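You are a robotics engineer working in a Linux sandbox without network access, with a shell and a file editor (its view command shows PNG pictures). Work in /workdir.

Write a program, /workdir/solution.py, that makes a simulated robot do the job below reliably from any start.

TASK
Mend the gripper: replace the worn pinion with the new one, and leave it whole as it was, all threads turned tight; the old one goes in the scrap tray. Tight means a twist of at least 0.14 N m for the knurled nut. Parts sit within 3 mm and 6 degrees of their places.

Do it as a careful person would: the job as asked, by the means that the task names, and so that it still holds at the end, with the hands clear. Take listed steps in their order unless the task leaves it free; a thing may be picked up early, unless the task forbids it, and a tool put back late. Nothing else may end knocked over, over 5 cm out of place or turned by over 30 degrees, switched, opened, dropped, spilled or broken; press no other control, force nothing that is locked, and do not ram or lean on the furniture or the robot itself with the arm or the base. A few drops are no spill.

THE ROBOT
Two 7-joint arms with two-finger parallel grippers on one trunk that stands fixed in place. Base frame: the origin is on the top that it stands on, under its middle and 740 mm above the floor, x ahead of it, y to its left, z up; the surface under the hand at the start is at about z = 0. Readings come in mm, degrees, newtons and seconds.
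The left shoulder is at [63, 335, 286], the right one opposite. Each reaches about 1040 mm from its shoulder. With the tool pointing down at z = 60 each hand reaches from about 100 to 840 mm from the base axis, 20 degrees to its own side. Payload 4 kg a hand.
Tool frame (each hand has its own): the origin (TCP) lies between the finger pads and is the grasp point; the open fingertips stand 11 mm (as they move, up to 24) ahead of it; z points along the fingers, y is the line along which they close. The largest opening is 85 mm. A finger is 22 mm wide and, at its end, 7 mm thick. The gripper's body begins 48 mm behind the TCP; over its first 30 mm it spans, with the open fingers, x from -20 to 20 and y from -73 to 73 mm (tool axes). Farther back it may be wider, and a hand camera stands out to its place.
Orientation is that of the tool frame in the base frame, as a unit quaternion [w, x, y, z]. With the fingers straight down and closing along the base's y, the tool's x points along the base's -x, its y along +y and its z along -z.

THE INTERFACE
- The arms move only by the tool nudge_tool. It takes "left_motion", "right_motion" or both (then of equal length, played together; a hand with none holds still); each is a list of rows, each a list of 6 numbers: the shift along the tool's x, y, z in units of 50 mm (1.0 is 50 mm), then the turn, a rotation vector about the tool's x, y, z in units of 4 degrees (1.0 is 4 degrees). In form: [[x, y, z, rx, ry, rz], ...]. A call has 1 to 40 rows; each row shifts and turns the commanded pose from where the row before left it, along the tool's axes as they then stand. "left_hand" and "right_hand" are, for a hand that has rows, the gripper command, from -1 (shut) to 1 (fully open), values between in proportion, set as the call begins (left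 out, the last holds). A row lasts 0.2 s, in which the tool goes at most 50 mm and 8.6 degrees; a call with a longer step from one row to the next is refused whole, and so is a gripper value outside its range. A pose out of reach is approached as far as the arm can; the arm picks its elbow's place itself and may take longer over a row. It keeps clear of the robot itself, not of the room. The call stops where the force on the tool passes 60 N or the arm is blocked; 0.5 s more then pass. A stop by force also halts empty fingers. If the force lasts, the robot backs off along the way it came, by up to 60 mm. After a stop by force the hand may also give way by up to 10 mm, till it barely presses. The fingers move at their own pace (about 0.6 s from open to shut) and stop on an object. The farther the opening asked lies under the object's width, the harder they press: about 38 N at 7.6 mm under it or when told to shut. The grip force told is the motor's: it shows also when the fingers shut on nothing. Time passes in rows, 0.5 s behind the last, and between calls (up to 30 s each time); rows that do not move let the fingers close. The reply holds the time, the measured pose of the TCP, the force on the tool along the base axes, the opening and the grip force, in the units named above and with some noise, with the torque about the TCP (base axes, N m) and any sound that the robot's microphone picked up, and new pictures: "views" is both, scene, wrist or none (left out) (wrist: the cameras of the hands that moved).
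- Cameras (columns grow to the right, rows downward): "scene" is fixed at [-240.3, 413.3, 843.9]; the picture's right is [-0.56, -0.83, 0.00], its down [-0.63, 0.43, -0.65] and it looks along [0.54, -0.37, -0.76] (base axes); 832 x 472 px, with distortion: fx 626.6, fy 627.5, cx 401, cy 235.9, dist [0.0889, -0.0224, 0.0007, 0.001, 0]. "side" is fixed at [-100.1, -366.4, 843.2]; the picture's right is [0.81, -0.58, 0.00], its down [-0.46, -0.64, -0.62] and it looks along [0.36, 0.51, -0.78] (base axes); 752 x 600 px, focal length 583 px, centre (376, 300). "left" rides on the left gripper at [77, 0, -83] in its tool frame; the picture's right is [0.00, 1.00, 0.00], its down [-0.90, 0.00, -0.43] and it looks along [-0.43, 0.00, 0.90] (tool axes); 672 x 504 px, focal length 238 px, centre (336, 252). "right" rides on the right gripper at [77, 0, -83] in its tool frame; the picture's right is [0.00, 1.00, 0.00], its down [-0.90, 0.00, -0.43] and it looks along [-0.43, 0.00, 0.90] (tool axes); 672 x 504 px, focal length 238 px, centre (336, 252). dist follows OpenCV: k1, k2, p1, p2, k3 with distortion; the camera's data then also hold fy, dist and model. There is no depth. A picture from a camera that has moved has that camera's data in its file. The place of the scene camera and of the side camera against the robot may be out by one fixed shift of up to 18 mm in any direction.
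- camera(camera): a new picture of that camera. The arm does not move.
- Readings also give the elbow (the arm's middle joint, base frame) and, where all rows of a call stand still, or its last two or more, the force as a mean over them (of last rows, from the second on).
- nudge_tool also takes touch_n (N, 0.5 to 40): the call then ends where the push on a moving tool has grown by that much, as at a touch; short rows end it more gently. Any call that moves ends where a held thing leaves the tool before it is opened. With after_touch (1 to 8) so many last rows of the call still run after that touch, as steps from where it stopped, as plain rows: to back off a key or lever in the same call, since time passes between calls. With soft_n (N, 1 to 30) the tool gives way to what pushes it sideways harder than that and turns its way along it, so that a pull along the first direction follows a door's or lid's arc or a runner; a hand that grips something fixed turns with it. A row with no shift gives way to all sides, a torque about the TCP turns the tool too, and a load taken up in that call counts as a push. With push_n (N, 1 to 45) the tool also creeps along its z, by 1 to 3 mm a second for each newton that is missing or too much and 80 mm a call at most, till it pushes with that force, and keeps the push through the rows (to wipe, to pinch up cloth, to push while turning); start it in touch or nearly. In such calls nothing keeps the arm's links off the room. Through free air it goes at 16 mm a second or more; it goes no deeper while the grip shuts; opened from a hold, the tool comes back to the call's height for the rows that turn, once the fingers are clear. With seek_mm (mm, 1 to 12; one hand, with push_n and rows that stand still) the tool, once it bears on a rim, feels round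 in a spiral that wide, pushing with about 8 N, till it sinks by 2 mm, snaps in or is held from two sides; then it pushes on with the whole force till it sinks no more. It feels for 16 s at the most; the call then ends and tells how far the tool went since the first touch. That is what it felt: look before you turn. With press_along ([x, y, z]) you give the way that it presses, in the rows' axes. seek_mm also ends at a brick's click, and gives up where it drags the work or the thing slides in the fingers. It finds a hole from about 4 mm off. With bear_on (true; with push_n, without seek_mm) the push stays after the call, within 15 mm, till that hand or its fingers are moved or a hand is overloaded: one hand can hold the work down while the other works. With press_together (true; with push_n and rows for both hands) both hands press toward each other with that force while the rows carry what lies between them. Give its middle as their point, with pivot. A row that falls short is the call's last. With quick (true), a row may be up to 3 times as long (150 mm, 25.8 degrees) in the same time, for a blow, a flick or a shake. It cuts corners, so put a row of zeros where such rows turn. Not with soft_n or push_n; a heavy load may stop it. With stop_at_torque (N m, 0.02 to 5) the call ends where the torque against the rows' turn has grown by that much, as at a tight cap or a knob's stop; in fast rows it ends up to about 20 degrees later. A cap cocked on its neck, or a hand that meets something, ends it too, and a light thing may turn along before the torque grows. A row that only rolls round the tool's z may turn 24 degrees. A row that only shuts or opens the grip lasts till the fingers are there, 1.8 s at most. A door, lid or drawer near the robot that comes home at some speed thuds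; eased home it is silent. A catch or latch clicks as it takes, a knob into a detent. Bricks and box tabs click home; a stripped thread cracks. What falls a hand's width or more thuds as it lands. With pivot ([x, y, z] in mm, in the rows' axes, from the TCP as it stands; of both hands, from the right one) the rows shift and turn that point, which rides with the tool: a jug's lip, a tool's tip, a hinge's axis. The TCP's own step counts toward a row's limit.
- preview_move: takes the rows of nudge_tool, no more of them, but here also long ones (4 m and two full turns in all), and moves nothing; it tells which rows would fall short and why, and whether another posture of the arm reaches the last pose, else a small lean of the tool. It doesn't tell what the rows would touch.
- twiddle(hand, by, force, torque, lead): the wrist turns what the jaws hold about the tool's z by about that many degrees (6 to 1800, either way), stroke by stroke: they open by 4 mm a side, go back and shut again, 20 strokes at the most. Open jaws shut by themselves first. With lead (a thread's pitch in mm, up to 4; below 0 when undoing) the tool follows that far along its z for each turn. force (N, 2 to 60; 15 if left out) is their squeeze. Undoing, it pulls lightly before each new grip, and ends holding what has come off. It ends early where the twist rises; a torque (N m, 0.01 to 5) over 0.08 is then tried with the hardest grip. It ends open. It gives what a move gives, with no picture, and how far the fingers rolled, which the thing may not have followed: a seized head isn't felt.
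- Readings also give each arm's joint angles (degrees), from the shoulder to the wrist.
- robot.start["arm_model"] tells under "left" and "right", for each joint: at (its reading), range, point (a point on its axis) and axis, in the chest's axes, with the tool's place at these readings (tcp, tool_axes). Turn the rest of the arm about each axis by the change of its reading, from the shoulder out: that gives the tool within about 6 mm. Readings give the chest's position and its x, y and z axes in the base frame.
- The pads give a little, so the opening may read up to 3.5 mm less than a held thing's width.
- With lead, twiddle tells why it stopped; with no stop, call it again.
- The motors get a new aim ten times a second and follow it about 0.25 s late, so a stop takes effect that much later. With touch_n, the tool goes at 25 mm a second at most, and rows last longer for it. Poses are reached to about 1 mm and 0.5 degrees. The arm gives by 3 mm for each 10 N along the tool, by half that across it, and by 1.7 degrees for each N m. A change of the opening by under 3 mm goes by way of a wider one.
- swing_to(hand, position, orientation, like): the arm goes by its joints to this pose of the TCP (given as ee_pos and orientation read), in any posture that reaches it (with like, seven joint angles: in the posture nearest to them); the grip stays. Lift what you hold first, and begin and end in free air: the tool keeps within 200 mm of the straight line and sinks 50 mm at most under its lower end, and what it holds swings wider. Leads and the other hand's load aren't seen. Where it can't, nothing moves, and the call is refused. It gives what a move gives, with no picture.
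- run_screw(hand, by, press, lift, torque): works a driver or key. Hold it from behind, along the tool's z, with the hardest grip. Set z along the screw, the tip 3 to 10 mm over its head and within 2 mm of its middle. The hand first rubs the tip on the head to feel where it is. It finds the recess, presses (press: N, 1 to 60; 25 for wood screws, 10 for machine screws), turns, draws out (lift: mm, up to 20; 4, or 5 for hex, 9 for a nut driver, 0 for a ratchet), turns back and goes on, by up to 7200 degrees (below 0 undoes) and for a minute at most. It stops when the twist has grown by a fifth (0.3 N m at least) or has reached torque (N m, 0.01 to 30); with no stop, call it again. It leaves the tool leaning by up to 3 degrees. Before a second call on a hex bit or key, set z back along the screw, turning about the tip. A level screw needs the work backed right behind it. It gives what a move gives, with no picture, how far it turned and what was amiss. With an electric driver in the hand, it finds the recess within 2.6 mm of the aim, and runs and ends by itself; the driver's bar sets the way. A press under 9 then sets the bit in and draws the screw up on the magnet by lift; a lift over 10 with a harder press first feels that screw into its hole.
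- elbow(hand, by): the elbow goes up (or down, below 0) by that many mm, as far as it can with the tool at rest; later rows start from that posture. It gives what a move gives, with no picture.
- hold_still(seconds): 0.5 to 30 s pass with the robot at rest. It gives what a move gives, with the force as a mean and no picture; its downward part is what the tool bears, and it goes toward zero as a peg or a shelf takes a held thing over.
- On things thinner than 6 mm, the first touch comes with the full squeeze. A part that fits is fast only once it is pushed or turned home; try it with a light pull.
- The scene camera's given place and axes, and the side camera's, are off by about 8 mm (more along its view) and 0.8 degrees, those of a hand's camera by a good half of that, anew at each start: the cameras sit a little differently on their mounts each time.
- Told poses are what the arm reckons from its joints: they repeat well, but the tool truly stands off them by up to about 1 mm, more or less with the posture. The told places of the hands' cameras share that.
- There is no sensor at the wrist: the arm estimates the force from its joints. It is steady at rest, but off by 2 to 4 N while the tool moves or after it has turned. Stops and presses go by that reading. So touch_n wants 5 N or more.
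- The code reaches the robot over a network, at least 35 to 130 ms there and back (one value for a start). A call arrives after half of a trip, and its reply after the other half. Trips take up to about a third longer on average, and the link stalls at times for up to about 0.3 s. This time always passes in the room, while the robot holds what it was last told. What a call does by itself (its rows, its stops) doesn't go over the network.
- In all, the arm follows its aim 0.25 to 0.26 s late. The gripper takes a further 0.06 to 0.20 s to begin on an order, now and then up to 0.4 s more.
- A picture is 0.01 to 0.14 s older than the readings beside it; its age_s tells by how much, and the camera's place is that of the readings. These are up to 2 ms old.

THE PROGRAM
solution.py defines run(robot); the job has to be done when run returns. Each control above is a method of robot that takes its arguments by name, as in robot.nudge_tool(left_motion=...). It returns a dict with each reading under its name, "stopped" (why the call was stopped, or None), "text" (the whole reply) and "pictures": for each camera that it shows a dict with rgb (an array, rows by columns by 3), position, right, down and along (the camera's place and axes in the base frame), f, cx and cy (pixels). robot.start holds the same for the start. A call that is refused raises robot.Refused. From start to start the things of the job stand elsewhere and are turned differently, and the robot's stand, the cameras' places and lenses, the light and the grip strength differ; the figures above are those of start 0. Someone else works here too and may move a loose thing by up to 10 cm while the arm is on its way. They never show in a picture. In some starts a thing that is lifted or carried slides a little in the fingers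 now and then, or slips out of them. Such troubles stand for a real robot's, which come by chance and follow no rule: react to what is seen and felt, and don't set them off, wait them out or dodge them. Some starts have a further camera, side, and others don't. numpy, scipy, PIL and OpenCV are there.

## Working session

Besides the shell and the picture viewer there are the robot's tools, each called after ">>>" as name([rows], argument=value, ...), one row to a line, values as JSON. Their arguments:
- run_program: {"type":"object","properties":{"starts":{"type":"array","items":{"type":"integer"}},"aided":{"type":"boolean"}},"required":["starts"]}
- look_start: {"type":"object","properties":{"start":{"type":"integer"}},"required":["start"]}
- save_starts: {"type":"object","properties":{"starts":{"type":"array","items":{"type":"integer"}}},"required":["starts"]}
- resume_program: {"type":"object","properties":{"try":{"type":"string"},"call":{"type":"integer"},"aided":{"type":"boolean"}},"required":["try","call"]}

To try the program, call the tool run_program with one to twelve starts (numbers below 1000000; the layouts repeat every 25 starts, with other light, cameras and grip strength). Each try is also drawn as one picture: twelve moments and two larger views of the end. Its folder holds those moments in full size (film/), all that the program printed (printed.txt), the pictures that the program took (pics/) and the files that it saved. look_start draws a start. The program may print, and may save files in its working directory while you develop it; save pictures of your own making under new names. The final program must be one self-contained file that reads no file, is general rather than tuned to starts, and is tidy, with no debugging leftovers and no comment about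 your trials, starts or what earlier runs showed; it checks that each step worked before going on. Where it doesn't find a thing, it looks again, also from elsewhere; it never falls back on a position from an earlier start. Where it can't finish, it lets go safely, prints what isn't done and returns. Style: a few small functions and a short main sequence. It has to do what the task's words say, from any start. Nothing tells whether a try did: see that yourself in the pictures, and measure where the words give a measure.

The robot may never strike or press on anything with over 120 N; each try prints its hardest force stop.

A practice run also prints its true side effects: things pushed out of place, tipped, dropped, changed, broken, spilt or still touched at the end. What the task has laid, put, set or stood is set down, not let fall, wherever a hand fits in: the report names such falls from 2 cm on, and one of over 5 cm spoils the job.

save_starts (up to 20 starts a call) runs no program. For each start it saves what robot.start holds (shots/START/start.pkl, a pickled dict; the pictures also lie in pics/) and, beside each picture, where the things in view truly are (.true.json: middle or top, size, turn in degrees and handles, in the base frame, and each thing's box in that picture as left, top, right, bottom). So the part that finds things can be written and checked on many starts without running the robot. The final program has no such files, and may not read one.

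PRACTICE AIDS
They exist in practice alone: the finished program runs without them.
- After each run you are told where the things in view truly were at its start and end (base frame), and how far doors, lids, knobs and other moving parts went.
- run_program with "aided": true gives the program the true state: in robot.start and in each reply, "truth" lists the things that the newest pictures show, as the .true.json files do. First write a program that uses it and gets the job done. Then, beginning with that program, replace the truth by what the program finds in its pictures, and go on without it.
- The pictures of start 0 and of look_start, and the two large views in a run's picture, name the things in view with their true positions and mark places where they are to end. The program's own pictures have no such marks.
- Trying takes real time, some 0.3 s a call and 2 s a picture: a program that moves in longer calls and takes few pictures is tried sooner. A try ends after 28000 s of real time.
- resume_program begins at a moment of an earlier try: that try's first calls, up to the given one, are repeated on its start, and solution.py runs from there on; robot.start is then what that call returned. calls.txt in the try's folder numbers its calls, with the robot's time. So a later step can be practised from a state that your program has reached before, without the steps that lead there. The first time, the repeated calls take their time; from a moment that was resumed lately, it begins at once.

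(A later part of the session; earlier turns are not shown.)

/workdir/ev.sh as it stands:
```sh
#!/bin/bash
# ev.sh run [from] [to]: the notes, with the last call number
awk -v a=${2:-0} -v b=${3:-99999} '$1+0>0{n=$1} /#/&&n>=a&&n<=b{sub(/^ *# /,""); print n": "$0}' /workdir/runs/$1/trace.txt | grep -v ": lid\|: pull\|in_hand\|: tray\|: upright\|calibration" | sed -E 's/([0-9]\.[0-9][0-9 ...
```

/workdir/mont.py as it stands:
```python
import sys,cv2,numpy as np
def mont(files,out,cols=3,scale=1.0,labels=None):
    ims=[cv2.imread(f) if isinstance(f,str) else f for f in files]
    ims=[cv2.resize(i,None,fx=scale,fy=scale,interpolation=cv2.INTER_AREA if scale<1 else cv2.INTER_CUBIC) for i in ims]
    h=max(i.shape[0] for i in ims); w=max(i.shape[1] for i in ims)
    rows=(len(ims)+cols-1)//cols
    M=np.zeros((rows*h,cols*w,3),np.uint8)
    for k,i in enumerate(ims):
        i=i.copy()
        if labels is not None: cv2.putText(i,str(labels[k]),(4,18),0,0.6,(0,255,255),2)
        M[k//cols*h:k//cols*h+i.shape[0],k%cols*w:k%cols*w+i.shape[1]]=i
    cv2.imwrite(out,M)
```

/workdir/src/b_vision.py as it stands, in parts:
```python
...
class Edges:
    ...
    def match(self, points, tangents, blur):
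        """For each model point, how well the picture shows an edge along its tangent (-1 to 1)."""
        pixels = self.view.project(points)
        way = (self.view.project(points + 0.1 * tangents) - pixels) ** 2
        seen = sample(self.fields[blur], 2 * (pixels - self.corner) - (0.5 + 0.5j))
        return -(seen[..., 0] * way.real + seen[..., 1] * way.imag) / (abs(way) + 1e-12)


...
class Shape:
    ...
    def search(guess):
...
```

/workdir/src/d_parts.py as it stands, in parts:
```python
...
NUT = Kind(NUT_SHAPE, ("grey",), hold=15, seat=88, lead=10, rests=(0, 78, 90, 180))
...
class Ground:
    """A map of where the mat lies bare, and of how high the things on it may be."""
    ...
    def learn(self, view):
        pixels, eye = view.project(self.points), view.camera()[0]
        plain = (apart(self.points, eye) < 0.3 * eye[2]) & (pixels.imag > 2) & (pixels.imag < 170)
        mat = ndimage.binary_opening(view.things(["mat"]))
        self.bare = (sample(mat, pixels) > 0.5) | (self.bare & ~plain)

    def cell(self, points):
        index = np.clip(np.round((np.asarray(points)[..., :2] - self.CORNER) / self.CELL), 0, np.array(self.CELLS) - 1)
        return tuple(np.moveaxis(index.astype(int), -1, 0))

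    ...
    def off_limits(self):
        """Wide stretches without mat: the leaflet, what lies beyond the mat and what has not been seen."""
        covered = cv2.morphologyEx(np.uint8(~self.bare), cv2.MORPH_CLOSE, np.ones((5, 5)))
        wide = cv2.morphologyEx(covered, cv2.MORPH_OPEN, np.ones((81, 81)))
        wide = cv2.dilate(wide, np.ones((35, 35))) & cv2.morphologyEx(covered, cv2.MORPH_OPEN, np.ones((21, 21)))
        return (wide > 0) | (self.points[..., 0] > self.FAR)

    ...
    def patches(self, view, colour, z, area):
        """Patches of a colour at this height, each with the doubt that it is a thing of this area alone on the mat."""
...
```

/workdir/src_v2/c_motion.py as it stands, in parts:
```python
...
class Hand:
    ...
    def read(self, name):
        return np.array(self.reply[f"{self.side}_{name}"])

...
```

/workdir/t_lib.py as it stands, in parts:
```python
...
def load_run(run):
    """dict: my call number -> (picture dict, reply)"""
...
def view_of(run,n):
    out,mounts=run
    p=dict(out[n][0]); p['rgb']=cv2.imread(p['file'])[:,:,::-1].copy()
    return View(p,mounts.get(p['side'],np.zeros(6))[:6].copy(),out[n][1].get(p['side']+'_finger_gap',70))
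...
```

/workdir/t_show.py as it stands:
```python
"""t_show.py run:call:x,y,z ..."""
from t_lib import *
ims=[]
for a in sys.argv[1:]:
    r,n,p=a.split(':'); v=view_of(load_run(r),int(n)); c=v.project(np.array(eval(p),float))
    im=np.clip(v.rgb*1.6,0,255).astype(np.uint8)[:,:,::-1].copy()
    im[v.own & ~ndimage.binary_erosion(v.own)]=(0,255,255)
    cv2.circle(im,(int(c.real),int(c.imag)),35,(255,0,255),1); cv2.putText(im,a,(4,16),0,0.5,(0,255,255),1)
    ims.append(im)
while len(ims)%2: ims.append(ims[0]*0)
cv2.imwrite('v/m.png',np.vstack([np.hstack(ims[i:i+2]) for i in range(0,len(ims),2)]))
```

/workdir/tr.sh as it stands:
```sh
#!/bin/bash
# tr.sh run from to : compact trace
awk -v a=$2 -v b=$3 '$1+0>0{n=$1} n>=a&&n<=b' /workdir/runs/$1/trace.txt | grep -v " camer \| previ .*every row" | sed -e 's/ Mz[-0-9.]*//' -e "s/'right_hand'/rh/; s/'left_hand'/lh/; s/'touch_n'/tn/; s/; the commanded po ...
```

View /workdir/v/a.png

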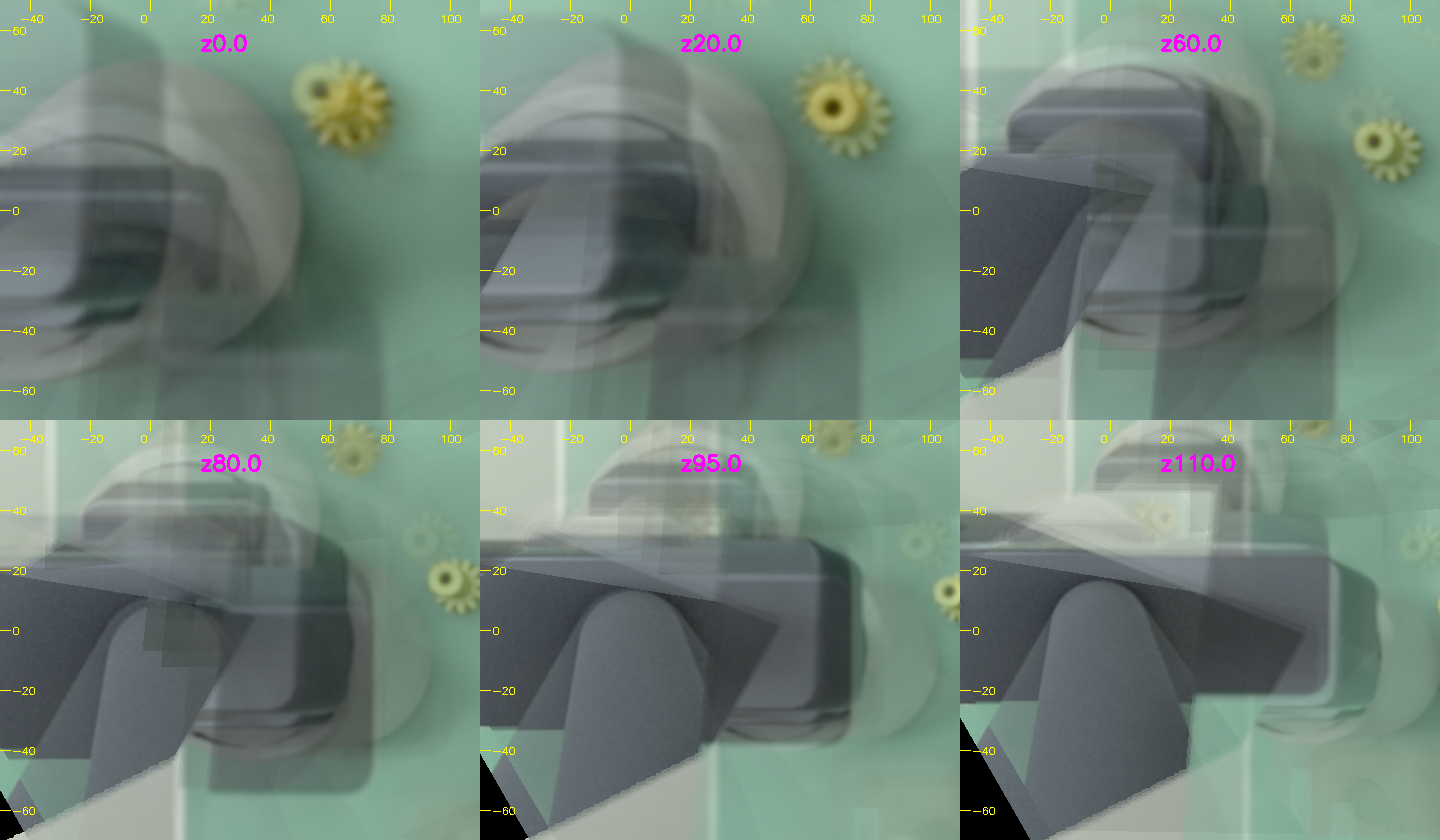

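View /workdir/v/b.png

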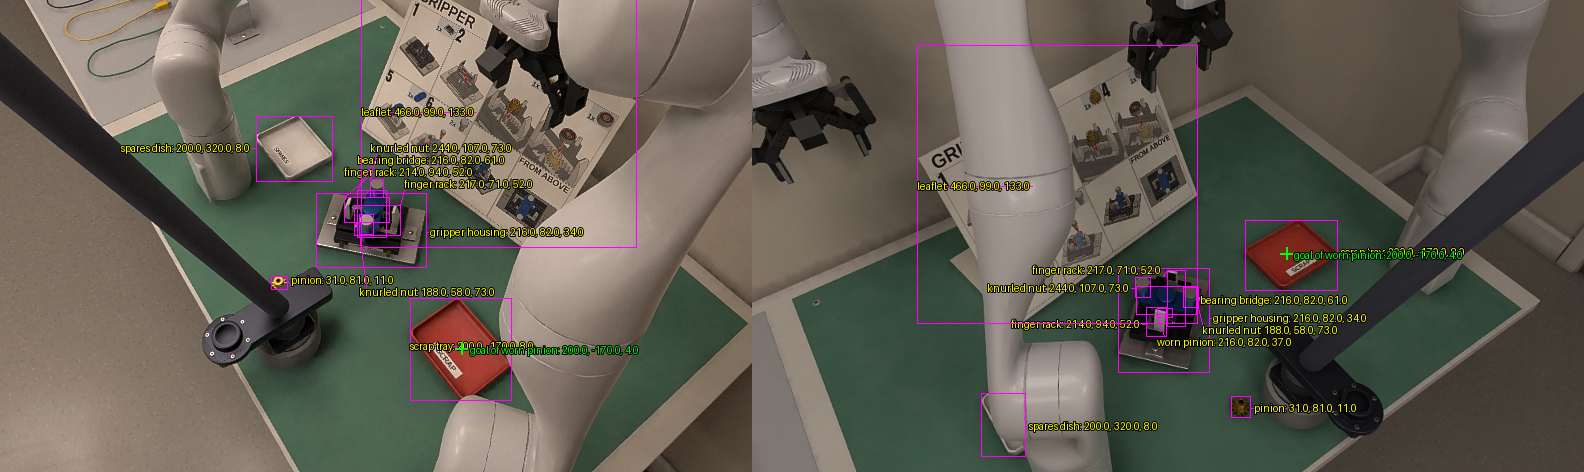

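```bash
cd /workdir; W=150 ./ev.sh 021_start14 230 600 | grep -v "blob\|seen_at" | head -50; echo; W=150 ./ev.sh 021_start3 60 700 | grep -v "blob\|seen_at\|set_down" | head -44
```

```text
236: locate new pinion [71.43,128.22,22.0] [71.36,128.38,22.31] 25.25 0.0 0.6 TRUE [72.0,129.0,11.0] yaw -49.0 tilt 0
236: PHASE 8
246: slide_on new pinion [186.88,30.78,61.6,-114.57,0.0,0.0] -0.0
255: locate bearing [122.0,160.0,7.0] [120.99,161.06,7.01] -15.33 0.0 0.47 TRUE [122.0,162.0,4.0] yaw -105.0 tilt 0
263: INJECT bearing [153.48,115.89,114.0] [-25.43,87.47,114.0]
265: MISHAP bearing dropped on purpose
273: locate bearing [173.97,57.45,28.6] [173.97,57.45,28.6] 0.75 0.0 None TRUE [151.0,125.0,4.0] yaw 60.0 tilt 180
273: guess bearing [120.89,160.11,4.9] 46.23
279: locate bearing [120.89,160.11,7.0] [120.89,160.11,7.0] 10.34 0.0 None TRUE [151.0,125.0,4.0] yaw 60.0 tilt 180
279: guess bearing [269.28,154.48,4.9] 54.41
294: fallen [244.67,168.15,29.78] [0.0,0.0,1.0] 0.37 0.74
294: fallen [247.08,167.63,30.93] [0.49,-0.03,0.87] 0.38 0.77
294: locate bearing [269.28,154.48,7.0] [244.67,168.15,29.78] 115.81 0.0 0.37 
303: fallen [244.54,168.29,29.81] [0.0,0.0,1.0] 0.4 0.77
303: fallen [246.77,167.54,31.21] [0.46,-0.16,0.87] 0.39 0.77
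303: locate bearing [244.67,168.15,29.78] [244.54,168.29,29.81] 110.57 0.0 0.4 TRUE [151.0,125.0,4.0] yaw 60.0 tilt 180
311: MISHAP bearing the right hand did not get where it was sent
318: set_down bearing [120.0,162.0,0.0] 6.01
330: fallen [96.3,189.98,10.63] [0.0,0.0,1.0] 0.3 0.34
330: fallen [97.53,189.25,12.41] [0.24,0.3,0.92] 0.31 0.38
330: locate bearing [120.0,162.0,7.0] [120.0,162.0,7.0] 80.24 0.0 None TRUE [151.0,125.0,4.0] yaw 60.0 tilt 180
330: guess bearing [137.94,165.36,4.9] 7.3
339: fallen [119.15,160.8,27.88] [0.0,0.0,1.0] 0.35 0.67
339: fallen [118.68,160.78,28.23] [-0.19,0.06,0.98] 0.32 0.65
339: locate bearing [137.94,165.36,7.0] [119.15,160.8,27.88] 9.14 0.0 0.35 TRUE [151.0,125.0,4.0] yaw 60.0 tilt 180
348: fallen [96.48,188.35,11.3] [0.0,0.0,1.0] 0.3 0.41
348: fallen [98.69,187.69,20.4] [0.33,-0.5,0.8] 0.34 0.62
348: locate bearing [119.15,160.8,27.88] [98.69,187.69,20.4] 17.23 36.92 0.34 TRUE [151.0,125.0,4.0] yaw 60.0 tilt 180
353: jaw 7.2 [-1.0,-0.2,0.8]
360: jaw 6.8 [2.0,1.3,-0.4]
372: fallen [96.9,189.61,7.47] [0.0,0.0,1.0] 0.28 0.34
372: fallen [98.71,191.51,21.5] [0.33,0.43,0.84] 0.3 0.57
372: locate bearing [98.69,187.69,20.4] [98.71,191.51,21.5] 13.31 32.59 0.3 TRUE [151.0,125.0,4.0] yaw 60.0 tilt 180
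376: MISHAP bearing the fingers met something on their way down
388: fallen [97.34,189.47,8.64] [0.0,0.0,1.0] 0.3 0.35
388: fallen [98.29,190.9,18.4] [0.19,0.36,0.91] 0.27 0.52
388: locate bearing [98.71,191.51,21.5] [98.71,191.51,21.5] 13.31 32.59 None TRUE [151.0,125.0,4.0] yaw 60.0 tilt 180
388: guess bearing [115.33,167.64,4.9] 11.64
397: fallen [119.91,160.68,28.25] [0.0,0.0,1.0] 0.36 0.7
397: fallen [120.12,160.91,28.02] [0.05,0.15,0.99] 0.36 0.68
397: locate bearing [115.33,167.64,7.0] [119.91,160.68,28.25] 134.75 0.0 0.36 TRUE [151.0,125.0,4.0] yaw 60.0 tilt 180
405: MISHAP bearing the right hand did not get where it was sent
409: set_down bearing [276.0,226.0,0.0] 17.95
414: set_down bearing [210.0,216.0,0.0] 17.75
426: fallen [209.93,215.82,28.34] [0.0,0.0,1.0] 0.38 0.74
426: fallen [210.44,215.51,28.52] [0.12,0.09,0.99] 0.38 0.74
426: locate bearing [210.06,215.83,7.0] [209.93,215.82,28.34] 174.19 0.0 0.38 TRUE [151.0,125.0,4.0] yaw 60.0 tilt 180
431: jaw 7.2 [-0.9,0.5,1.1]
437: jaw 7.2 [-0.8,-0.7,0.2]
448: fallen [209.81,215.5,27.74] [0.0,0.0,1.0] 0.37 0.73

105: INJECT first nut [183.09,-15.2,76.17] [-26.42,-93.27,76.17]
107: MISHAP first nut dropped on purpose
116: locate first nut [209.06,-33.89,30.0] [209.06,-33.89,30.0] 128.93 0.0 None TRUE [182.0,-15.0,15.0] yaw -117.0 tilt 0
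116: guess first nut [81.81,-9.71,21.0] 51.81
122: locate first nut [81.81,-9.71,30.0] [81.81,-9.71,30.0] -78.09 0.0 None TRUE [182.0,-15.0,15.0] yaw -117.0 tilt 0
122: guess first nut [311.39,308.03,21.0] 105.0
131: fallen [324.25,301.68,6.27] [-0.1,0.99,0.0] 0.21 -0.02
131: fallen [328.71,298.83,13.13] [0.34,0.9,-0.27] 0.23 0.01
131: locate first nut [311.39,308.03,30.0] [311.39,308.03,30.0] 8.73 0.0 None TRUE [204.0,96.0,73.0] yaw -66.0 tilt 0
131: guess first nut [168.18,-155.49,21.0] 122.15
140: fallen [167.5,-169.5,6.99] [-0.14,0.97,0.21] 0.29 0.49
140: fallen [169.21,-196.15,-6.01] [-0.12,-0.85,-0.51] 0.33 0.53
140: locate first nut [168.18,-155.49,30.0] [168.18,-155.49,30.0] 90.75 0.0 None TRUE [182.0,-15.0,15.0] yaw -117.0 tilt 0
146: guess first nut [170.29,41.61,21.0] 133.95
155: fallen [187.58,45.22,40.41] [-0.0,-0.0,-1.0] 0.2 0.24
155: fallen [180.6,35.23,71.95] [-0.88,-0.46,-0.11] 0.17 0.2
155: locate first nut [170.29,41.61,30.0] [170.29,41.61,30.0] -2.82 0.0 None TRUE [182.0,-15.0,15.0] yaw -117.0 tilt 0
158: guess first nut [75.43,267.62,21.0] 92.5
175: locate first nut [75.43,267.62,30.0] [75.43,267.62,30.0] -1.49 0.0 None TRUE [204.0,96.0,73.0] yaw -66.0 tilt 0
175: guess first nut [111.41,124.72,21.0] 130.76
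184: fallen [97.69,139.15,10.35] [-0.24,0.97,0.0] 0.14 0.16
184: fallen [96.4,138.21,3.02] [-0.3,0.92,-0.25] 0.2 0.22
184: locate first nut [111.41,124.72,30.0] [111.41,124.72,30.0] -126.84 0.0 None TRUE [204.0,96.0,73.0] yaw -66.0 tilt 0
187: guess first nut [198.5,68.24,21.0] 141.07
196: fallen [243.88,20.03,32.72] [0.49,-0.84,0.21] 0.16 -0.02
196: fallen [237.53,38.08,61.56] [0.2,-0.13,0.97] 0.19 0.02
196: locate first nut [198.5,68.24,30.0] [198.5,68.24,30.0] 48.73 0.0 None TRUE [204.0,96.0,73.0] yaw -66.0 tilt 0
199: guess first nut [156.46,138.52,21.0] 147.1
208: fallen [186.3,149.06,8.63] [0.18,-0.98,0.0] 0.23 0.23
208: fallen [179.2,175.65,4.43] [-0.44,0.88,-0.15] 0.2 0.22
208: locate first nut [156.46,138.52,30.0] [156.46,138.52,30.0] -18.97 0.0 None TRUE [204.0,96.0,73.0] yaw -66.0 tilt 0
208: guess first nut [55.65,45.91,21.0] 149.22
251: fallen [21.15,15.26,-0.86] [-0.05,-0.98,0.21] 0.13 0.07
251: fallen [37.55,12.78,4.6] [0.07,-0.73,-0.68] 0.21 0.14
251: locate first nut [55.65,45.91,30.0] [55.65,45.91,30.0] -67.36 0.0 None TRUE [182.0,-15.0,15.0] yaw -117.0 tilt 0
254: MISHAP first nut the right hand did not get where it was sent
262: locate first nut [209.06,-33.89,30.0] [209.06,-33.89,30.0] 128.93 0.0 None TRUE [182.0,-15.0,15.0] yaw -117.0 tilt 0
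262: guess first nut [156.22,-161.27,21.0] 117.66
271: fallen [166.87,-142.37,3.96] [-0.19,0.98,0.0] 0.3 0.5
271: fallen [171.62,-145.61,-8.64] [0.02,0.81,-0.58] 0.27 0.48
271: locate first nut [156.22,-161.27,30.0] [156.22,-161.27,30.0] 89.75 0.0 None TRUE [182.0,-15.0,15.0] yaw -117.0 tilt 0
274: guess first nut [-35.48,56.04,21.0] 99.06
369: fallen [-61.85,16.69,60.31] [-0.04,-1.0,-0.0] 0.15 0.18
369: fallen [-62.21,17.98,58.52] [-0.18,-0.96,-0.21] 0.18 0.18
```

```bash
cd /workdir; W=150 ./ev.sh 021_start21 60 800 | grep -v "blob\|seen_at\|fallen\|PHASE" | head -64
```

```text
92: INJECT first nut [202.09,128.81,137.6] [28.33,-3.11,137.6]
94: MISHAP first nut dropped on purpose
106: locate first nut [237.6,130.29,30.0] [237.6,130.29,30.0] 136.17 0.0 None TRUE [209.0,134.0,73.0] yaw -72.0 tilt 0
106: guess first nut [333.15,161.19,21.0] 40.17
115: locate first nut [333.15,161.19,30.0] [333.86,162.4,-0.5] 66.14 180.0 0.43 TRUE [334.0,163.0,15.0] yaw -50.0 tilt 180
163: INJECT second nut [218.43,136.8,118.7] [46.32,-0.44,118.7]
165: MISHAP second nut dropped on purpose
174: locate second nut [239.12,126.88,30.0] [262.89,153.13,12.04] -168.04 0.0 0.39 TRUE [262.0,153.0,15.0] yaw -64.0 tilt 180
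184: set_down bridge [262.0,-26.0,0.0] -0.0
197: set_down bearing [294.0,96.0,0.0] -0.1
213: set_down worn pinion [213.78,-157.9,4.0] -1.05
219: in_tray [-13.96,12.42,7.0]
219: SHIFT 42.3
224: jaw 7.2 [0.6,-0.1,1.3]
231: jaw 7.2 [-1.2,-0.6,-0.5]
239: locate new pinion [289.65,203.07,22.0] [289.65,203.12,21.72] 6.49 0.0 0.59 TRUE [289.0,203.0,11.0] yaw -98.0 tilt 0
244: jaw 7.2 [0.6,0.4,-0.8]
251: jaw 6.9 [-0.7,0.2,2.4]
259: locate new pinion [289.65,203.12,22.0] [289.43,203.06,21.69] -8.36 0.0 0.56 TRUE [289.0,203.0,11.0] yaw -98.0 tilt 0
268: MISHAP new pinion it slipped out of the fingers
276: locate new pinion [174.16,122.7,55.6] [174.16,122.7,55.6] -12.09 0.0 None TRUE [243.0,137.0,12.0] yaw 137.0 tilt 115
276: guess new pinion [247.61,136.63,15.4] 54.04
285: locate new pinion [247.61,136.63,22.0] [238.93,127.78,7.93] -82.86 116.0 0.26 TRUE [243.0,137.0,12.0] yaw 137.0 tilt 115
289: jaw 7.2 [-1.2,0.4,2.6]
296: jaw 7.2 [-0.5,-0.6,1.3]
307: locate new pinion [238.93,127.78,6.87] [239.41,127.64,7.99] 9.29 116.0 0.24 TRUE [243.0,137.0,12.0] yaw 137.0 tilt 115
311: MISHAP new pinion the fingers met something on their way down
322: locate new pinion [239.41,127.64,6.78] [239.07,127.89,7.14] -32.2 116.0 0.26 TRUE [243.0,137.0,12.0] yaw 137.0 tilt 115
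327: jaw 6.9 [0.2,-1.2,0.3]
334: jaw 7.2 [1.7,-0.5,1.1]
345: locate new pinion [239.07,127.89,6.78] [239.21,127.66,8.05] -20.29 116.0 0.24 TRUE [243.0,137.0,12.0] yaw 137.0 tilt 115
349: MISHAP new pinion the fingers met something on their way down
360: locate new pinion [239.21,127.66,6.87] [238.98,127.82,7.68] -20.93 116.0 0.24 TRUE [243.0,137.0,12.0] yaw 137.0 tilt 115
365: jaw 7.2 [-0.3,1.1,1.3]
372: jaw 7.2 [1.6,1.3,-0.8]
383: locate new pinion [238.98,127.82,6.87] [239.45,127.66,7.14] -20.08 116.0 0.25 TRUE [243.0,137.0,12.0] yaw 137.0 tilt 115
387: MISHAP new pinion the fingers met something on their way down
398: locate new pinion [239.45,127.66,6.87] [239.03,127.7,7.32] -20.82 116.0 0.25 TRUE [243.0,137.0,12.0] yaw 137.0 tilt 115
403: jaw 7.2 [1.2,0.0,-0.9]
410: jaw 7.2 [-1.8,0.7,-0.3]
421: locate new pinion [239.03,127.7,6.87] [238.79,127.57,7.5] -20.89 116.0 0.25 TRUE [243.0,137.0,12.0] yaw 137.0 tilt 115
425: MISHAP new pinion the fingers met something on their way down
436: locate new pinion [238.79,127.57,6.87] [239.2,127.81,7.31] -20.11 116.0 0.26 TRUE [243.0,137.0,12.0] yaw 137.0 tilt 115
441: jaw 7.2 [-0.9,-1.4,-1.0]
447: jaw 7.2 [-0.2,0.4,-1.5]
458: locate new pinion [239.2,127.81,6.87] [239.27,127.91,7.62] -20.81 116.0 0.25 TRUE [243.0,137.0,12.0] yaw 137.0 tilt 115
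468: set_down new pinion [302.0,-116.0,0.0] 0.5
480: locate new pinion [302.0,-116.0,22.0] [314.54,-124.81,13.83] 43.32 90.0 0.3 TRUE [307.0,-116.0,14.0] yaw -137.0 tilt 90
489: locate new pinion [314.54,-124.81,13.5] [314.53,-124.84,13.65] 42.72 90.0 0.36 TRUE [307.0,-116.0,14.0] yaw -137.0 tilt 90
500: set_down new pinion [334.0,-208.0,0.0] 0.57
512: locate new pinion [334.0,-208.0,22.0] [334.07,-208.31,22.35] 15.04 0.0 0.58 TRUE [334.0,-208.0,11.0] yaw -134.0 tilt 0
523: slide_on new pinion [174.2,123.43,61.9,-102.36,0.0,0.0] -0.2
532: locate bearing [294.0,96.0,7.0] [294.26,96.6,7.26] 0.1 0.0 0.45 TRUE [294.0,97.0,4.0] yaw -88.0 tilt 0
544: slide_on bearing [174.08,122.85,72.7,-102.36,0.0,0.0] 0.3
553: locate bridge [262.0,-26.0,18.0] [262.06,-26.37,17.93] -0.29 0.0 0.63 TRUE [262.0,-26.0,9.0] yaw -90.0 tilt 0
564: slide_on bridge [174.04,122.68,83.6,-102.36,0.0,0.0] 0.2
576: locate first nut [333.86,162.4,0.0] [333.86,162.4,0.0] 66.14 180.0 None TRUE [334.0,163.0,15.0] yaw -50.0 tilt 180
576: guess first nut [245.42,69.96,21.0] 84.51
585: locate first nut [245.42,69.96,30.0] [245.42,69.96,30.0] 48.58 0.0 None TRUE [267.0,154.0,15.0] yaw -57.0 tilt 180
585: guess first nut [77.48,292.82,21.0] 109.17
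597: locate first nut [77.48,292.82,30.0] [77.48,292.82,30.0] -15.02 0.0 None TRUE [267.0,154.0,15.0] yaw -57.0 tilt 180
597: guess first nut [243.36,275.67,21.0] 109.54
609: locate first nut [243.36,275.67,30.0] [243.36,275.67,30.0] 80.51 0.0 None TRUE [267.0,154.0,15.0] yaw -57.0 tilt 180
609: guess first nut [162.12,45.03,21.0] 117.5
```

```bash
cd /workdir; W=150 ./ev.sh 021_start22 240 800 | grep -v "blob\|seen_at\|fallen\|PHASE" | head -40; echo;  W=150 ./ev.sh 021_start7 160 800 | grep -v "blob\|seen_at\|fallen\|PHASE" | head -40
```

```text
249: slide_on new pinion [155.31,58.84,61.5,-100.86,0.0,0.0] 9.9
264: locate bearing [248.0,178.0,7.0] [247.38,177.69,6.02] 14.79 0.0 0.43 TRUE [249.0,177.0,4.0] yaw -70.0 tilt 0
275: slide_on bearing [155.17,58.11,72.2,-100.86,0.0,0.0] 7.6
285: locate bridge [334.0,-120.0,18.0] [332.73,-120.09,18.22] -15.63 0.0 0.6 TRUE [333.0,-121.0,9.0] yaw -106.0 tilt 0
293: INJECT bridge [154.4,54.48,104.3] [-2.12,-3.52,104.3]
294: MISHAP bridge dropped on purpose
305: locate bridge [153.67,53.92,51.6] [165.83,24.27,52.46] 17.96 90.0 0.46 TRUE [164.0,33.0,53.0] yaw -72.0 tilt 90
314: locate bridge [165.83,24.27,52.46] [165.97,24.66,51.84] 17.94 90.0 0.44 TRUE [164.0,33.0,53.0] yaw -72.0 tilt 90
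320: MISHAP bridge it slipped out of the fingers
331: locate bridge [166.2,24.94,64.8] [176.86,26.96,47.22] -0.73 109.53 0.39 TRUE [178.0,35.0,51.0] yaw 89.0 tilt 110
340: locate bridge [176.86,26.96,47.22] [177.05,26.97,47.44] -0.67 109.24 0.43 TRUE [178.0,35.0,51.0] yaw 89.0 tilt 110
345: MISHAP bridge the right hand did not get where it was sent
356: locate bridge [177.05,26.97,47.44] [176.81,26.84,47.27] -0.43 109.88 0.41 TRUE [178.0,35.0,51.0] yaw 90.0 tilt 110
365: locate bridge [176.81,26.84,47.27] [176.91,26.67,46.88] -0.36 109.95 0.4 TRUE [178.0,35.0,51.0] yaw 90.0 tilt 110
382: MISHAP bridge the fingers met something on their way down
396: locate bridge [176.91,26.67,46.88] [176.37,53.52,59.02] 6.43 58.67 0.31 TRUE [179.0,35.0,49.0] yaw 96.0 tilt 122
405: locate bridge [176.37,53.52,59.02] [176.11,53.08,59.07] 6.19 58.5 0.31 TRUE [179.0,35.0,49.0] yaw 96.0 tilt 122
410: MISHAP bridge the fingers did not close on it
421: locate bridge [176.11,53.08,59.07] [179.22,27.89,43.62] 6.26 121.26 0.44 TRUE [179.0,35.0,49.0] yaw 96.0 tilt 122
430: locate bridge [179.22,27.89,43.62] [176.13,53.25,59.35] 6.37 58.6 0.32 TRUE [179.0,35.0,49.0] yaw 96.0 tilt 122
434: MISHAP bridge the fingers met something on their way down
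445: locate bridge [176.13,53.25,59.35] [176.87,42.14,51.76] 4.34 42.14 0.27 TRUE [176.0,34.0,47.0] yaw 108.0 tilt 143
454: locate bridge [176.87,42.14,51.76] [176.07,47.66,63.31] 10.51 37.99 0.37 TRUE [176.0,34.0,47.0] yaw 108.0 tilt 143
459: MISHAP bridge the fingers did not close on it
470: locate bridge [176.07,47.66,63.31] [175.1,47.93,62.5] 11.18 40.33 0.37 TRUE [176.0,35.0,47.0] yaw 108.0 tilt 141
479: locate bridge [175.1,47.93,62.5] [175.28,47.99,62.78] 10.89 39.41 0.35 TRUE [176.0,35.0,47.0] yaw 108.0 tilt 141
484: MISHAP bridge the fingers did not close on it

163: INJECT bridge [180.02,-54.62,121.4] [7.12,-28.01,121.4]
165: MISHAP bridge dropped on purpose
173: locate bridge [228.56,-89.93,18.0] [228.56,-89.93,18.0] 12.27 0.0 None TRUE [189.0,-35.0,52.0] yaw 102.0 tilt 102
173: guess bridge [171.89,-52.03,12.6] 60.61
182: locate bridge [171.89,-52.03,18.0] [187.49,-26.56,49.65] 11.78 101.0 0.53 TRUE [189.0,-35.0,52.0] yaw 102.0 tilt 102
191: locate bridge [187.49,-26.56,49.65] [187.13,-26.66,49.69] 11.85 101.0 0.47 TRUE [189.0,-35.0,52.0] yaw 102.0 tilt 102
197: MISHAP bridge the fingers met something on their way down
208: locate bridge [187.13,-26.66,49.69] [196.05,-41.43,65.87] -22.25 13.86 0.41 TRUE [191.0,-41.0,48.0] yaw 69.0 tilt 165
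217: locate bridge [196.05,-41.43,65.87] [196.7,-42.45,67.87] -22.64 14.67 0.57 TRUE [191.0,-41.0,48.0] yaw 69.0 tilt 165
222: MISHAP bridge the fingers did not close on it
233: locate bridge [196.7,-42.45,67.87] [196.77,-42.47,67.55] -22.82 15.23 0.56 TRUE [191.0,-41.0,48.0] yaw 69.0 tilt 165
242: locate bridge [196.77,-42.47,67.55] [196.81,-42.2,67.5] -22.86 15.42 0.57 TRUE [191.0,-41.0,48.0] yaw 69.0 tilt 165
247: MISHAP bridge the fingers did not close on it
258: locate bridge [196.81,-42.2,67.5] [196.9,-42.17,67.75] -22.99 15.57 0.57 TRUE [191.0,-41.0,48.0] yaw 69.0 tilt 165
267: locate bridge [196.9,-42.17,67.75] [196.71,-42.3,68.03] -22.69 14.84 0.56 TRUE [191.0,-41.0,48.0] yaw 69.0 tilt 165
271: MISHAP bridge the fingers met something on their way down
282: locate bridge [196.71,-42.3,68.03] [196.75,-42.22,67.81] -23.04 15.03 0.57 TRUE [191.0,-41.0,48.0] yaw 68.0 tilt 165
291: locate bridge [196.75,-42.22,67.81] [196.75,-42.66,67.32] -22.96 15.15 0.56 TRUE [191.0,-41.0,48.0] yaw 68.0 tilt 165
297: MISHAP bridge the fingers met something on their way down
308: locate bridge [196.75,-42.66,67.32] [196.58,-42.78,67.34] -23.35 14.64 0.55 TRUE [191.0,-41.0,48.0] yaw 68.0 tilt 165
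317: locate bridge [196.58,-42.78,67.34] [196.55,-42.28,67.99] -22.88 14.68 0.56 TRUE [191.0,-41.0,48.0] yaw 68.0 tilt 165
322: MISHAP bridge the fingers did not close on it
333: locate bridge [196.55,-42.28,67.99] [196.73,-42.31,67.95] -23.11 15.31 0.56 TRUE [191.0,-41.0,48.0] yaw 68.0 tilt 165
342: locate bridge [196.73,-42.31,67.95] [196.8,-42.24,67.55] -23.16 14.83 0.57 TRUE [191.0,-41.0,48.0] yaw 68.0 tilt 165
347: MISHAP bridge the fingers did not close on it
```

```bash
cd /workdir; cat > t_slips.py <<'E'
import glob,re,json,os,numpy as np
n=0
for d in sorted(glob.glob('runs/*')):
    f=d+'/trace.txt'
    if not os.path.exists(f): continue
    L=open(f).read().split('\n'); cal=[l for l in L if '# calibration' in l]
    if not cal: continue
    try: c=json.loads(cal[0][cal[0].index('['):cal[0].index(']')+1])
    except Exception: continue
    if any('slide_on' in l or 'MISHAP' in l for l in L): n+=1
    for i,l in enumerate(L):
        if 'MISHAP' in l and ('slipped' in l or 'no longer' in l):
            prev=[x for x in L[:i] if re.match(r'\d+ nudge',x)][-1]; p=eval(re.search(r't[\d.]+ (\[.*?\])',prev)[1])
            nxt=[x for x in L[i:i+60] if 'TRUE' in x and 'locate' in x]
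            t=re.search(r'TRUE (\[.*?\]) yaw \S+ tilt (\S+)',nxt[0]) if nxt else None
            e=eval(t[1]) if t else None
            print(d[5:].replace('_start','/'),prev.split()[0],l.split('MISHAP ')[1][:22],f"at d{np.hypot(p[0]-c[6],p[1]-c[7]):.0f} z{p[2]:.0f}",e and f"-> d{np.hypot(e[0]-c[6],e[1]-c[7]):.0f} z{e[2]:.0f} tilt{t[2]} rolled{np.hypot(e[0]-p[0],e[1]-p[1]):.0f}")
print(n)
E
python t_slips.py; W=150 ./ev.sh 021_start21 566 577; ./tr.sh 021_start21 307 312; ./tr.sh 021_start21 345 349; ./tr.sh 021_start21 458 464
```

```text
011/0 238 new pinion it is no lo at d2 z84 -> d1 z47 tilt3 rolled2
017/0 236 new pinion it slipped  at d2 z127 -> d132 z12 tilt116 rolled133
017/6 312 bridge it slipped out  at d45 z121 -> d149 z9 tilt0 rolled104
017/9 233 bearing it slipped out at d1 z114 -> d116 z4 tilt0 rolled117
018/14 205 new pinion it is no lo at d151 z56 -> d149 z11 tilt0 rolled3
018/16 54 new pinion it slipped  at d133 z74 -> d251 z12 tilt116 rolled137
019/11 345 second nut it slipped  at d104 z96 -> d221 z15 tilt0 rolled119
019/18 205 worn pinion it slipped at d101 z113 -> d25 z44 tilt89 rolled122
020/22 482 worn pinion it slipped at d109 z69 -> d120 z12 tilt116 rolled32
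020/24 179 bridge it slipped out  at d168 z75 -> d115 z9 tilt0 rolled53
020/24 253 worn pinion it slipped at d171 z30 -> d249 z16 tilt115 rolled99
021/14 509 bearing it slipped out at d129 z84 -> d100 z4 tilt180 rolled227
021/21 268 new pinion it slipped  at d1 z112 -> d70 z12 tilt115 rolled70
021/22 320 bridge it slipped out  at d30 z81 -> d33 z51 tilt110 rolled12
021/23 239 worn pinion it slipped at d0 z98 -> d0 z37 tilt0 rolled0
021/23 303 new pinion it slipped  at d29 z113 -> d124 z11 tilt0 rolled95
021/23 382 bridge it is no longer at d159 z52 -> d158 z9 tilt0 rolled1
47
567: seen_at bridge [174.15,123.18,70.0] [0.22,0.37,0.0] 0.44 TRUE [174.0,124.0,61.0] yaw -72.0 tilt 0
573: blob [361.36,174.9,65.5] 0.60
576: fallen [373.65,181.43,72.29] [0.47,0.86,0.21] 0.11 0.15
576: fallen [365.78,181.61,51.28] [-0.05,0.13,-0.99] 0.19 0.22
576: locate first nut [333.86,162.4,0.0] [333.86,162.4,0.0] 66.14 180.0 None TRUE [334.0,163.0,15.0] yaw -50.0 tilt 180
576: guess first nut [245.42,69.96,21.0] 84.51
   # fallen [239.41, 127.64, 7.99] [-0.3, -0.85, -0.44] 0.24 0.51
   # fallen [239.13, 127.55, 7.31] [-0.32, -0.86, -0.39] 0.25 0.53
   # locate new pinion [238.93, 127.78, 6.87] [239.41, 127.64, 7.99] 9.29 116.0 0.24 TRUE [243.0, 137.0, 12.0] yaw 137.0 tilt 115
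309 r25 {rh: -0.22} t667.1 [246.0,134.3,58.6] [160.3,-0.0,-0.1] F[0.8,0.8,1.2] g33.3/0.0
310 r2  t668.2 [247.1,135.8,59.4] [160.3,-0.0,-0.1] F[0.1,1.0,1.3] g33.3/0.0
311 r7 {tn: 8} t669.8 [247.0,136.1,52.8] [160.3,0.1,-0.1] F[0.4,-0.2,2.3] g33.3/0.1 STOP stopped in row 5 (right hand): the force on the tool changed by as much as was asked; the commanded pose now l
   # MISHAP new pinion the fingers met something on their way down
312 r1 {rh: 0.02} t670.8 [246.3,135.3,51.8] [160.3,0.1,-0.1] F[1.6,-0.1,1.2] g43.2/0.0
   # fallen [239.21, 127.66, 8.05] [-0.31, -0.84, -0.44] 0.24 0.52
   # fallen [239.18, 127.19, 7.66] [-0.32, -0.87, -0.38] 0.25 0.54
   # locate new pinion [239.07, 127.89, 6.78] [239.21, 127.66, 8.05] -20.29 116.0 0.24 TRUE [243.0, 137.0, 12.0] yaw 137.0 tilt 115
347 r9 {rh: -0.22} t781.7 [246.2,134.9,58.3] [-20.2,0.0,0.0] F[-1.0,-1.0,-4.1] g33.3/0.0
348 r2  t782.7 [246.9,135.6,58.5] [-20.2,0.0,0.0] F[-0.9,-2.1,-4.4] g33.3/0.0
349 r7 {tn: 8} t784.4 [246.9,136.3,52.9] [-20.3,-0.0,0.5] F[0.0,1.2,1.7] g33.3/0.1 STOP stopped in row 5 (right hand): the force on the tool changed by as much as was asked; the commanded pose now l
   # MISHAP new pinion the fingers met something on their way down
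   # fallen [239.27, 127.91, 7.62] [-0.32, -0.84, -0.44] 0.25 0.54
   # fallen [239.05, 127.48, 7.78] [-0.33, -0.86, -0.39] 0.26 0.55
   # locate new pinion [239.2, 127.81, 6.87] [239.27, 127.91, 7.62] -20.81 116.0 0.25 TRUE [243.0, 137.0, 12.0] yaw 137.0 tilt 115
460 r19 {rh: -0.11} t1127.8 [245.5,142.1,58.7] [-140.8,9.9,0.2] F[-1.0,2.0,-0.2] g38.1/0.1
461 r2  t1128.8 [245.4,142.1,58.7] [-140.8,9.9,0.1] F[-0.4,1.3,-0.2] g38.1/0.0
462 r7 {tn: 8} t1130.8 [246.0,142.3,32.6] [-140.8,9.8,0.2] F[1.9,-1.1,-0.1] g38.1/0.0
463 r1 {rh: -0.58} t1132.0 [245.9,142.3,32.4] [-140.8,9.8,0.1] F[1.3,0.3,-0.1] g28.5/29.4 <pinion rel[-9.0,2.2,19.1] tilt114>
464 r5 {tn: 15} t1133.7 [245.5,142.8,52.9] [-140.8,9.9,0.1] F[0.1,0.2,0.2] g28.5/29.1 <pinion rel[-9.1,2.9,19.6] tilt114>
```

```bash
cd /workdir; W=150 ./ev.sh 021_start3 369 1000 | grep -v "blob\|seen_at\|PHASE\|fallen" | head -50; grep -n "STOP" runs/021_start3/trace.txt | grep -v "{'touch_n': [56]" | cut -c1-200 | head; grep -h "did not get" -B2 runs/021_start{3,21,22}/trace.txt | cut -c1-250
```

```text
369: locate first nut [-35.48,56.04,30.0] [-35.48,56.04,30.0] 120.76 0.0 None TRUE [182.0,-15.0,15.0] yaw -117.0 tilt 0
369: guess first nut [-58.29,53.53,21.0] 100.83
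479: locate first nut [-58.29,53.53,30.0] [-58.29,53.53,30.0] -0.56 0.0 None TRUE [182.0,-15.0,15.0] yaw -117.0 tilt 0
479: guess first nut [179.82,-150.68,21.0] 127.32
489: locate first nut [179.82,-150.68,30.0] [170.39,-196.97,-5.87] -109.01 116.68 0.41 TRUE [182.0,-15.0,15.0] yaw -117.0 tilt 0
539: set_down second nut [218.0,-46.0,0.0] 0.1
551: INJECT bridge [183.3,57.9,121.2] [2.81,-26.26,121.2]
553: MISHAP bridge dropped on purpose
561: locate bridge [219.98,-5.54,18.0] [219.98,-5.54,18.0] 7.32 0.0 None TRUE [197.0,69.0,55.0] yaw -74.0 tilt 46
561: guess bridge [134.75,103.74,12.6] 93.69
567: locate bridge [134.75,103.74,18.0] [134.75,103.74,18.0] 20.98 0.0 None TRUE [197.0,69.0,55.0] yaw -74.0 tilt 46
567: guess bridge [195.5,87.54,12.6] 105.17
579: locate bridge [195.5,87.54,18.0] [195.47,75.11,61.28] 13.55 46.72 0.52 TRUE [197.0,69.0,55.0] yaw -74.0 tilt 46
588: locate bridge [195.47,75.11,61.28] [195.51,75.11,60.8] 13.0 46.36 0.52 TRUE [197.0,69.0,55.0] yaw -74.0 tilt 46
598: set_down bridge [334.0,-208.0,0.0] 0.63
611: set_down bearing [278.0,-20.0,0.0] -0.8
627: set_down worn pinion [213.57,-158.38,4.0] -0.73
633: in_tray [14.14,-12.59,7.0]
640: locate new pinion [252.0,158.0,22.0] [250.99,158.9,21.99] 30.0 0.0 0.54 TRUE [251.0,159.0,11.0] yaw 9.0 tilt 0
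645: jaw 7.3 [-1.4,1.4,0.5]
652: jaw 7.3 [0.7,0.7,-1.5]
660: locate new pinion [250.99,158.9,22.0] [250.98,158.81,22.39] 9.64 0.0 0.62 TRUE [251.0,159.0,11.0] yaw 9.0 tilt 0
671: slide_on new pinion [170.22,80.26,62.2,-96.6,0.0,0.0] 9.9
685: locate new pinion [170.29,80.89,48.0] [170.39,80.58,48.11] 17.9 0.0 0.34 TRUE [170.0,81.0,37.0] yaw 21.0 tilt 0
691: locate bearing [278.0,-20.0,7.0] [277.98,-20.44,7.39] -0.41 0.0 0.57 TRUE [278.0,-20.0,4.0] yaw -85.0 tilt 0
702: slide_on bearing [170.42,81.99,72.6,-96.6,0.0,0.0] -0.1
711: locate bridge [334.0,-208.0,18.0] [333.53,-207.28,18.07] -160.48 0.0 0.6 TRUE [334.0,-207.0,9.0] yaw 110.0 tilt 0
722: slide_on bridge [170.77,80.54,83.5,-36.6,0.0,0.0] 4.0
735: locate first nut [170.39,-196.97,-5.87] [170.39,-196.97,-5.87] -109.01 116.68 None TRUE [219.0,-45.0,15.0] yaw -147.0 tilt 0
735: guess first nut [167.02,-164.49,21.0] 83.9
744: locate first nut [167.02,-164.49,30.0] [170.82,-196.58,-5.89] -126.15 118.78 0.38 TRUE [219.0,-45.0,15.0] yaw -147.0 tilt 0
748: MISHAP first nut the fingers met something on their way down
759: locate first nut [170.82,-196.58,-5.89] [170.82,-196.58,-5.89] -126.15 118.78 None TRUE [219.0,-45.0,15.0] yaw -147.0 tilt 0
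759: guess first nut [102.43,-287.63,21.0] 66.38
773: locate first nut [102.43,-287.63,30.0] [102.43,-287.63,30.0] -39.69 0.0 None TRUE [219.0,-45.0,15.0] yaw -147.0 tilt 0
773: guess first nut [161.79,-164.71,21.0] 75.75
782: locate first nut [161.79,-164.71,30.0] [161.79,-164.71,30.0] 89.01 0.0 None TRUE [219.0,-45.0,15.0] yaw -147.0 tilt 0
782: guess first nut [-60.41,-309.48,21.0] 117.5
832: locate first nut [-60.41,-309.48,30.0] [-60.41,-309.48,30.0] 19.55 0.0 None TRUE [182.0,-15.0,15.0] yaw -117.0 tilt 0
832: guess first nut [342.02,-69.22,21.0] 121.67
845: locate first nut [342.02,-69.22,30.0] [342.02,-69.22,30.0] -81.88 0.0 None TRUE [219.0,-45.0,15.0] yaw -147.0 tilt 0
845: guess first nut [314.56,155.35,21.0] 121.67
854: locate first nut [314.56,155.35,30.0] [314.56,155.35,30.0] 55.44 0.0 None TRUE [182.0,-15.0,15.0] yaw -117.0 tilt 0
861: guess first nut [90.67,270.97,21.0] 119.74
875: locate first nut [90.67,270.97,30.0] [90.67,270.97,30.0] -4.39 0.0 None TRUE [182.0,-15.0,15.0] yaw -117.0 tilt 0
875: guess first nut [64.65,269.3,21.0] 125.0
893: locate first nut [64.65,269.3,30.0] [64.65,269.3,30.0] -9.48 0.0 None TRUE [182.0,-15.0,15.0] yaw -117.0 tilt 0
896: guess first nut [177.22,-174.53,21.0] 88.35
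905: locate first nut [177.22,-174.53,30.0] [177.22,-174.53,30.0] 90.19 0.0 None TRUE [219.0,-45.0,15.0] yaw -147.0 tilt 0
905: guess first nut [119.53,182.65,21.0] 97.48
877:723 nudge r3 {'push_n': 7,'seek_mm': 3} t1332.3 [170.2,80.7,83.5] [-36.6,-0.6,-0.4] F[0.5,-0.5,1.5] Mz0.1 g29.1/36.2 J[64,35,-17,107,15,41,54] STOP stopped in row 3 (right hand): it sank and bears
914:748 nudge r7 {'touch_n': 8} t1442.0 [172.1,-171.4,35.2] [-92.5,-20.0,0.0] F[0.6,1.4,0.8] Mz0.06 g24.7/0.2 J[69,34,4,136,11,29,12] STOP stopped in row 7 (right hand): the force on the tool changed 
253 previ r17  every row is in reach
254 nudge r29 {'right_hand': 0.65} t573.2 [95.2,-9.6,165.9] [7.4,-12.2,-0.2] F[-0.6,-1.3,0.7] Mz-0.14 g69.9/0.0 J[92,13,-4,123,19,45,78]
   # MISHAP first nut the right hand did not get where it was sent
--
740 previ r6  every row is in reach
741 nudge r13 {'right_hand': 0.65} t1990.3 [330.5,-306.2,325.3] [-174.2,0.1,0.0] F[0.2,-0.4,2.1] Mz-0.17 g70.5/0.1 J[18,-5,11,108,1,77,-1]
   # MISHAP first nut the right hand did not get where it was sent
--
344 previ r18  every row is in reach
345 nudge r33 {'right_hand': -0.32} t705.9 [178.5,34.7,103.2] [178.9,30.1,0.3] F[1.2,-2.7,18.4] Mz0.33 g29.2/2.7 J[128,38,47,121,7,31,-95]
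   # MISHAP bridge the right hand did not get where it was sent
```

```bash
cd /workdir; python t_show.py 021_start3:113:182,-15,15 021_start3:116:182,-15,15 021_start3:143:182,-15,15 021_start3:146:182,-15,15 2>&1 | tail -3; cat > t_dbg.py <<'E'
from t_lib import *
run=load_run('021_start3'); g=Ground()
ns=list(run[0]); 
for n in ns[:3]: g.learn(view_of(run,n))
for n in (113,116,143,146,158):
    v=view_of(run,n)
    if n>140: g.learn(v)
    print(n,[(round(d),p.place[:2].round().tolist()) for d,p in g.patches(v,'grey',21,NUT.area) if d<150],g.off_limits()[g.cell([182,-15])])
E
python t_dbg.py
```

```text
113 [(90, [90.0, 82.0]), (61, [109.0, 123.0]), (75, [156.0, 139.0]), (88, [180.0, -151.0])] False
116 [(88, [120.0, 132.0]), (71, [168.0, -155.0]), (83, [181.0, 161.0]), (81, [258.0, 190.0])] False
143 [(62, [-9.0, 53.0]), (60, [37.0, 4.0]), (80, [177.0, -169.0])] False
146 [(124, [137.0, 38.0]), (100, [170.0, 42.0]), (79, [177.0, -158.0]), (0, [252.0, 161.0])] False
158 [(119, [-83.0, 12.0]), (127, [31.0, -0.0]), (12, [75.0, 268.0]), (55, [111.0, 125.0]), (88, [180.0, -169.0])] False
```

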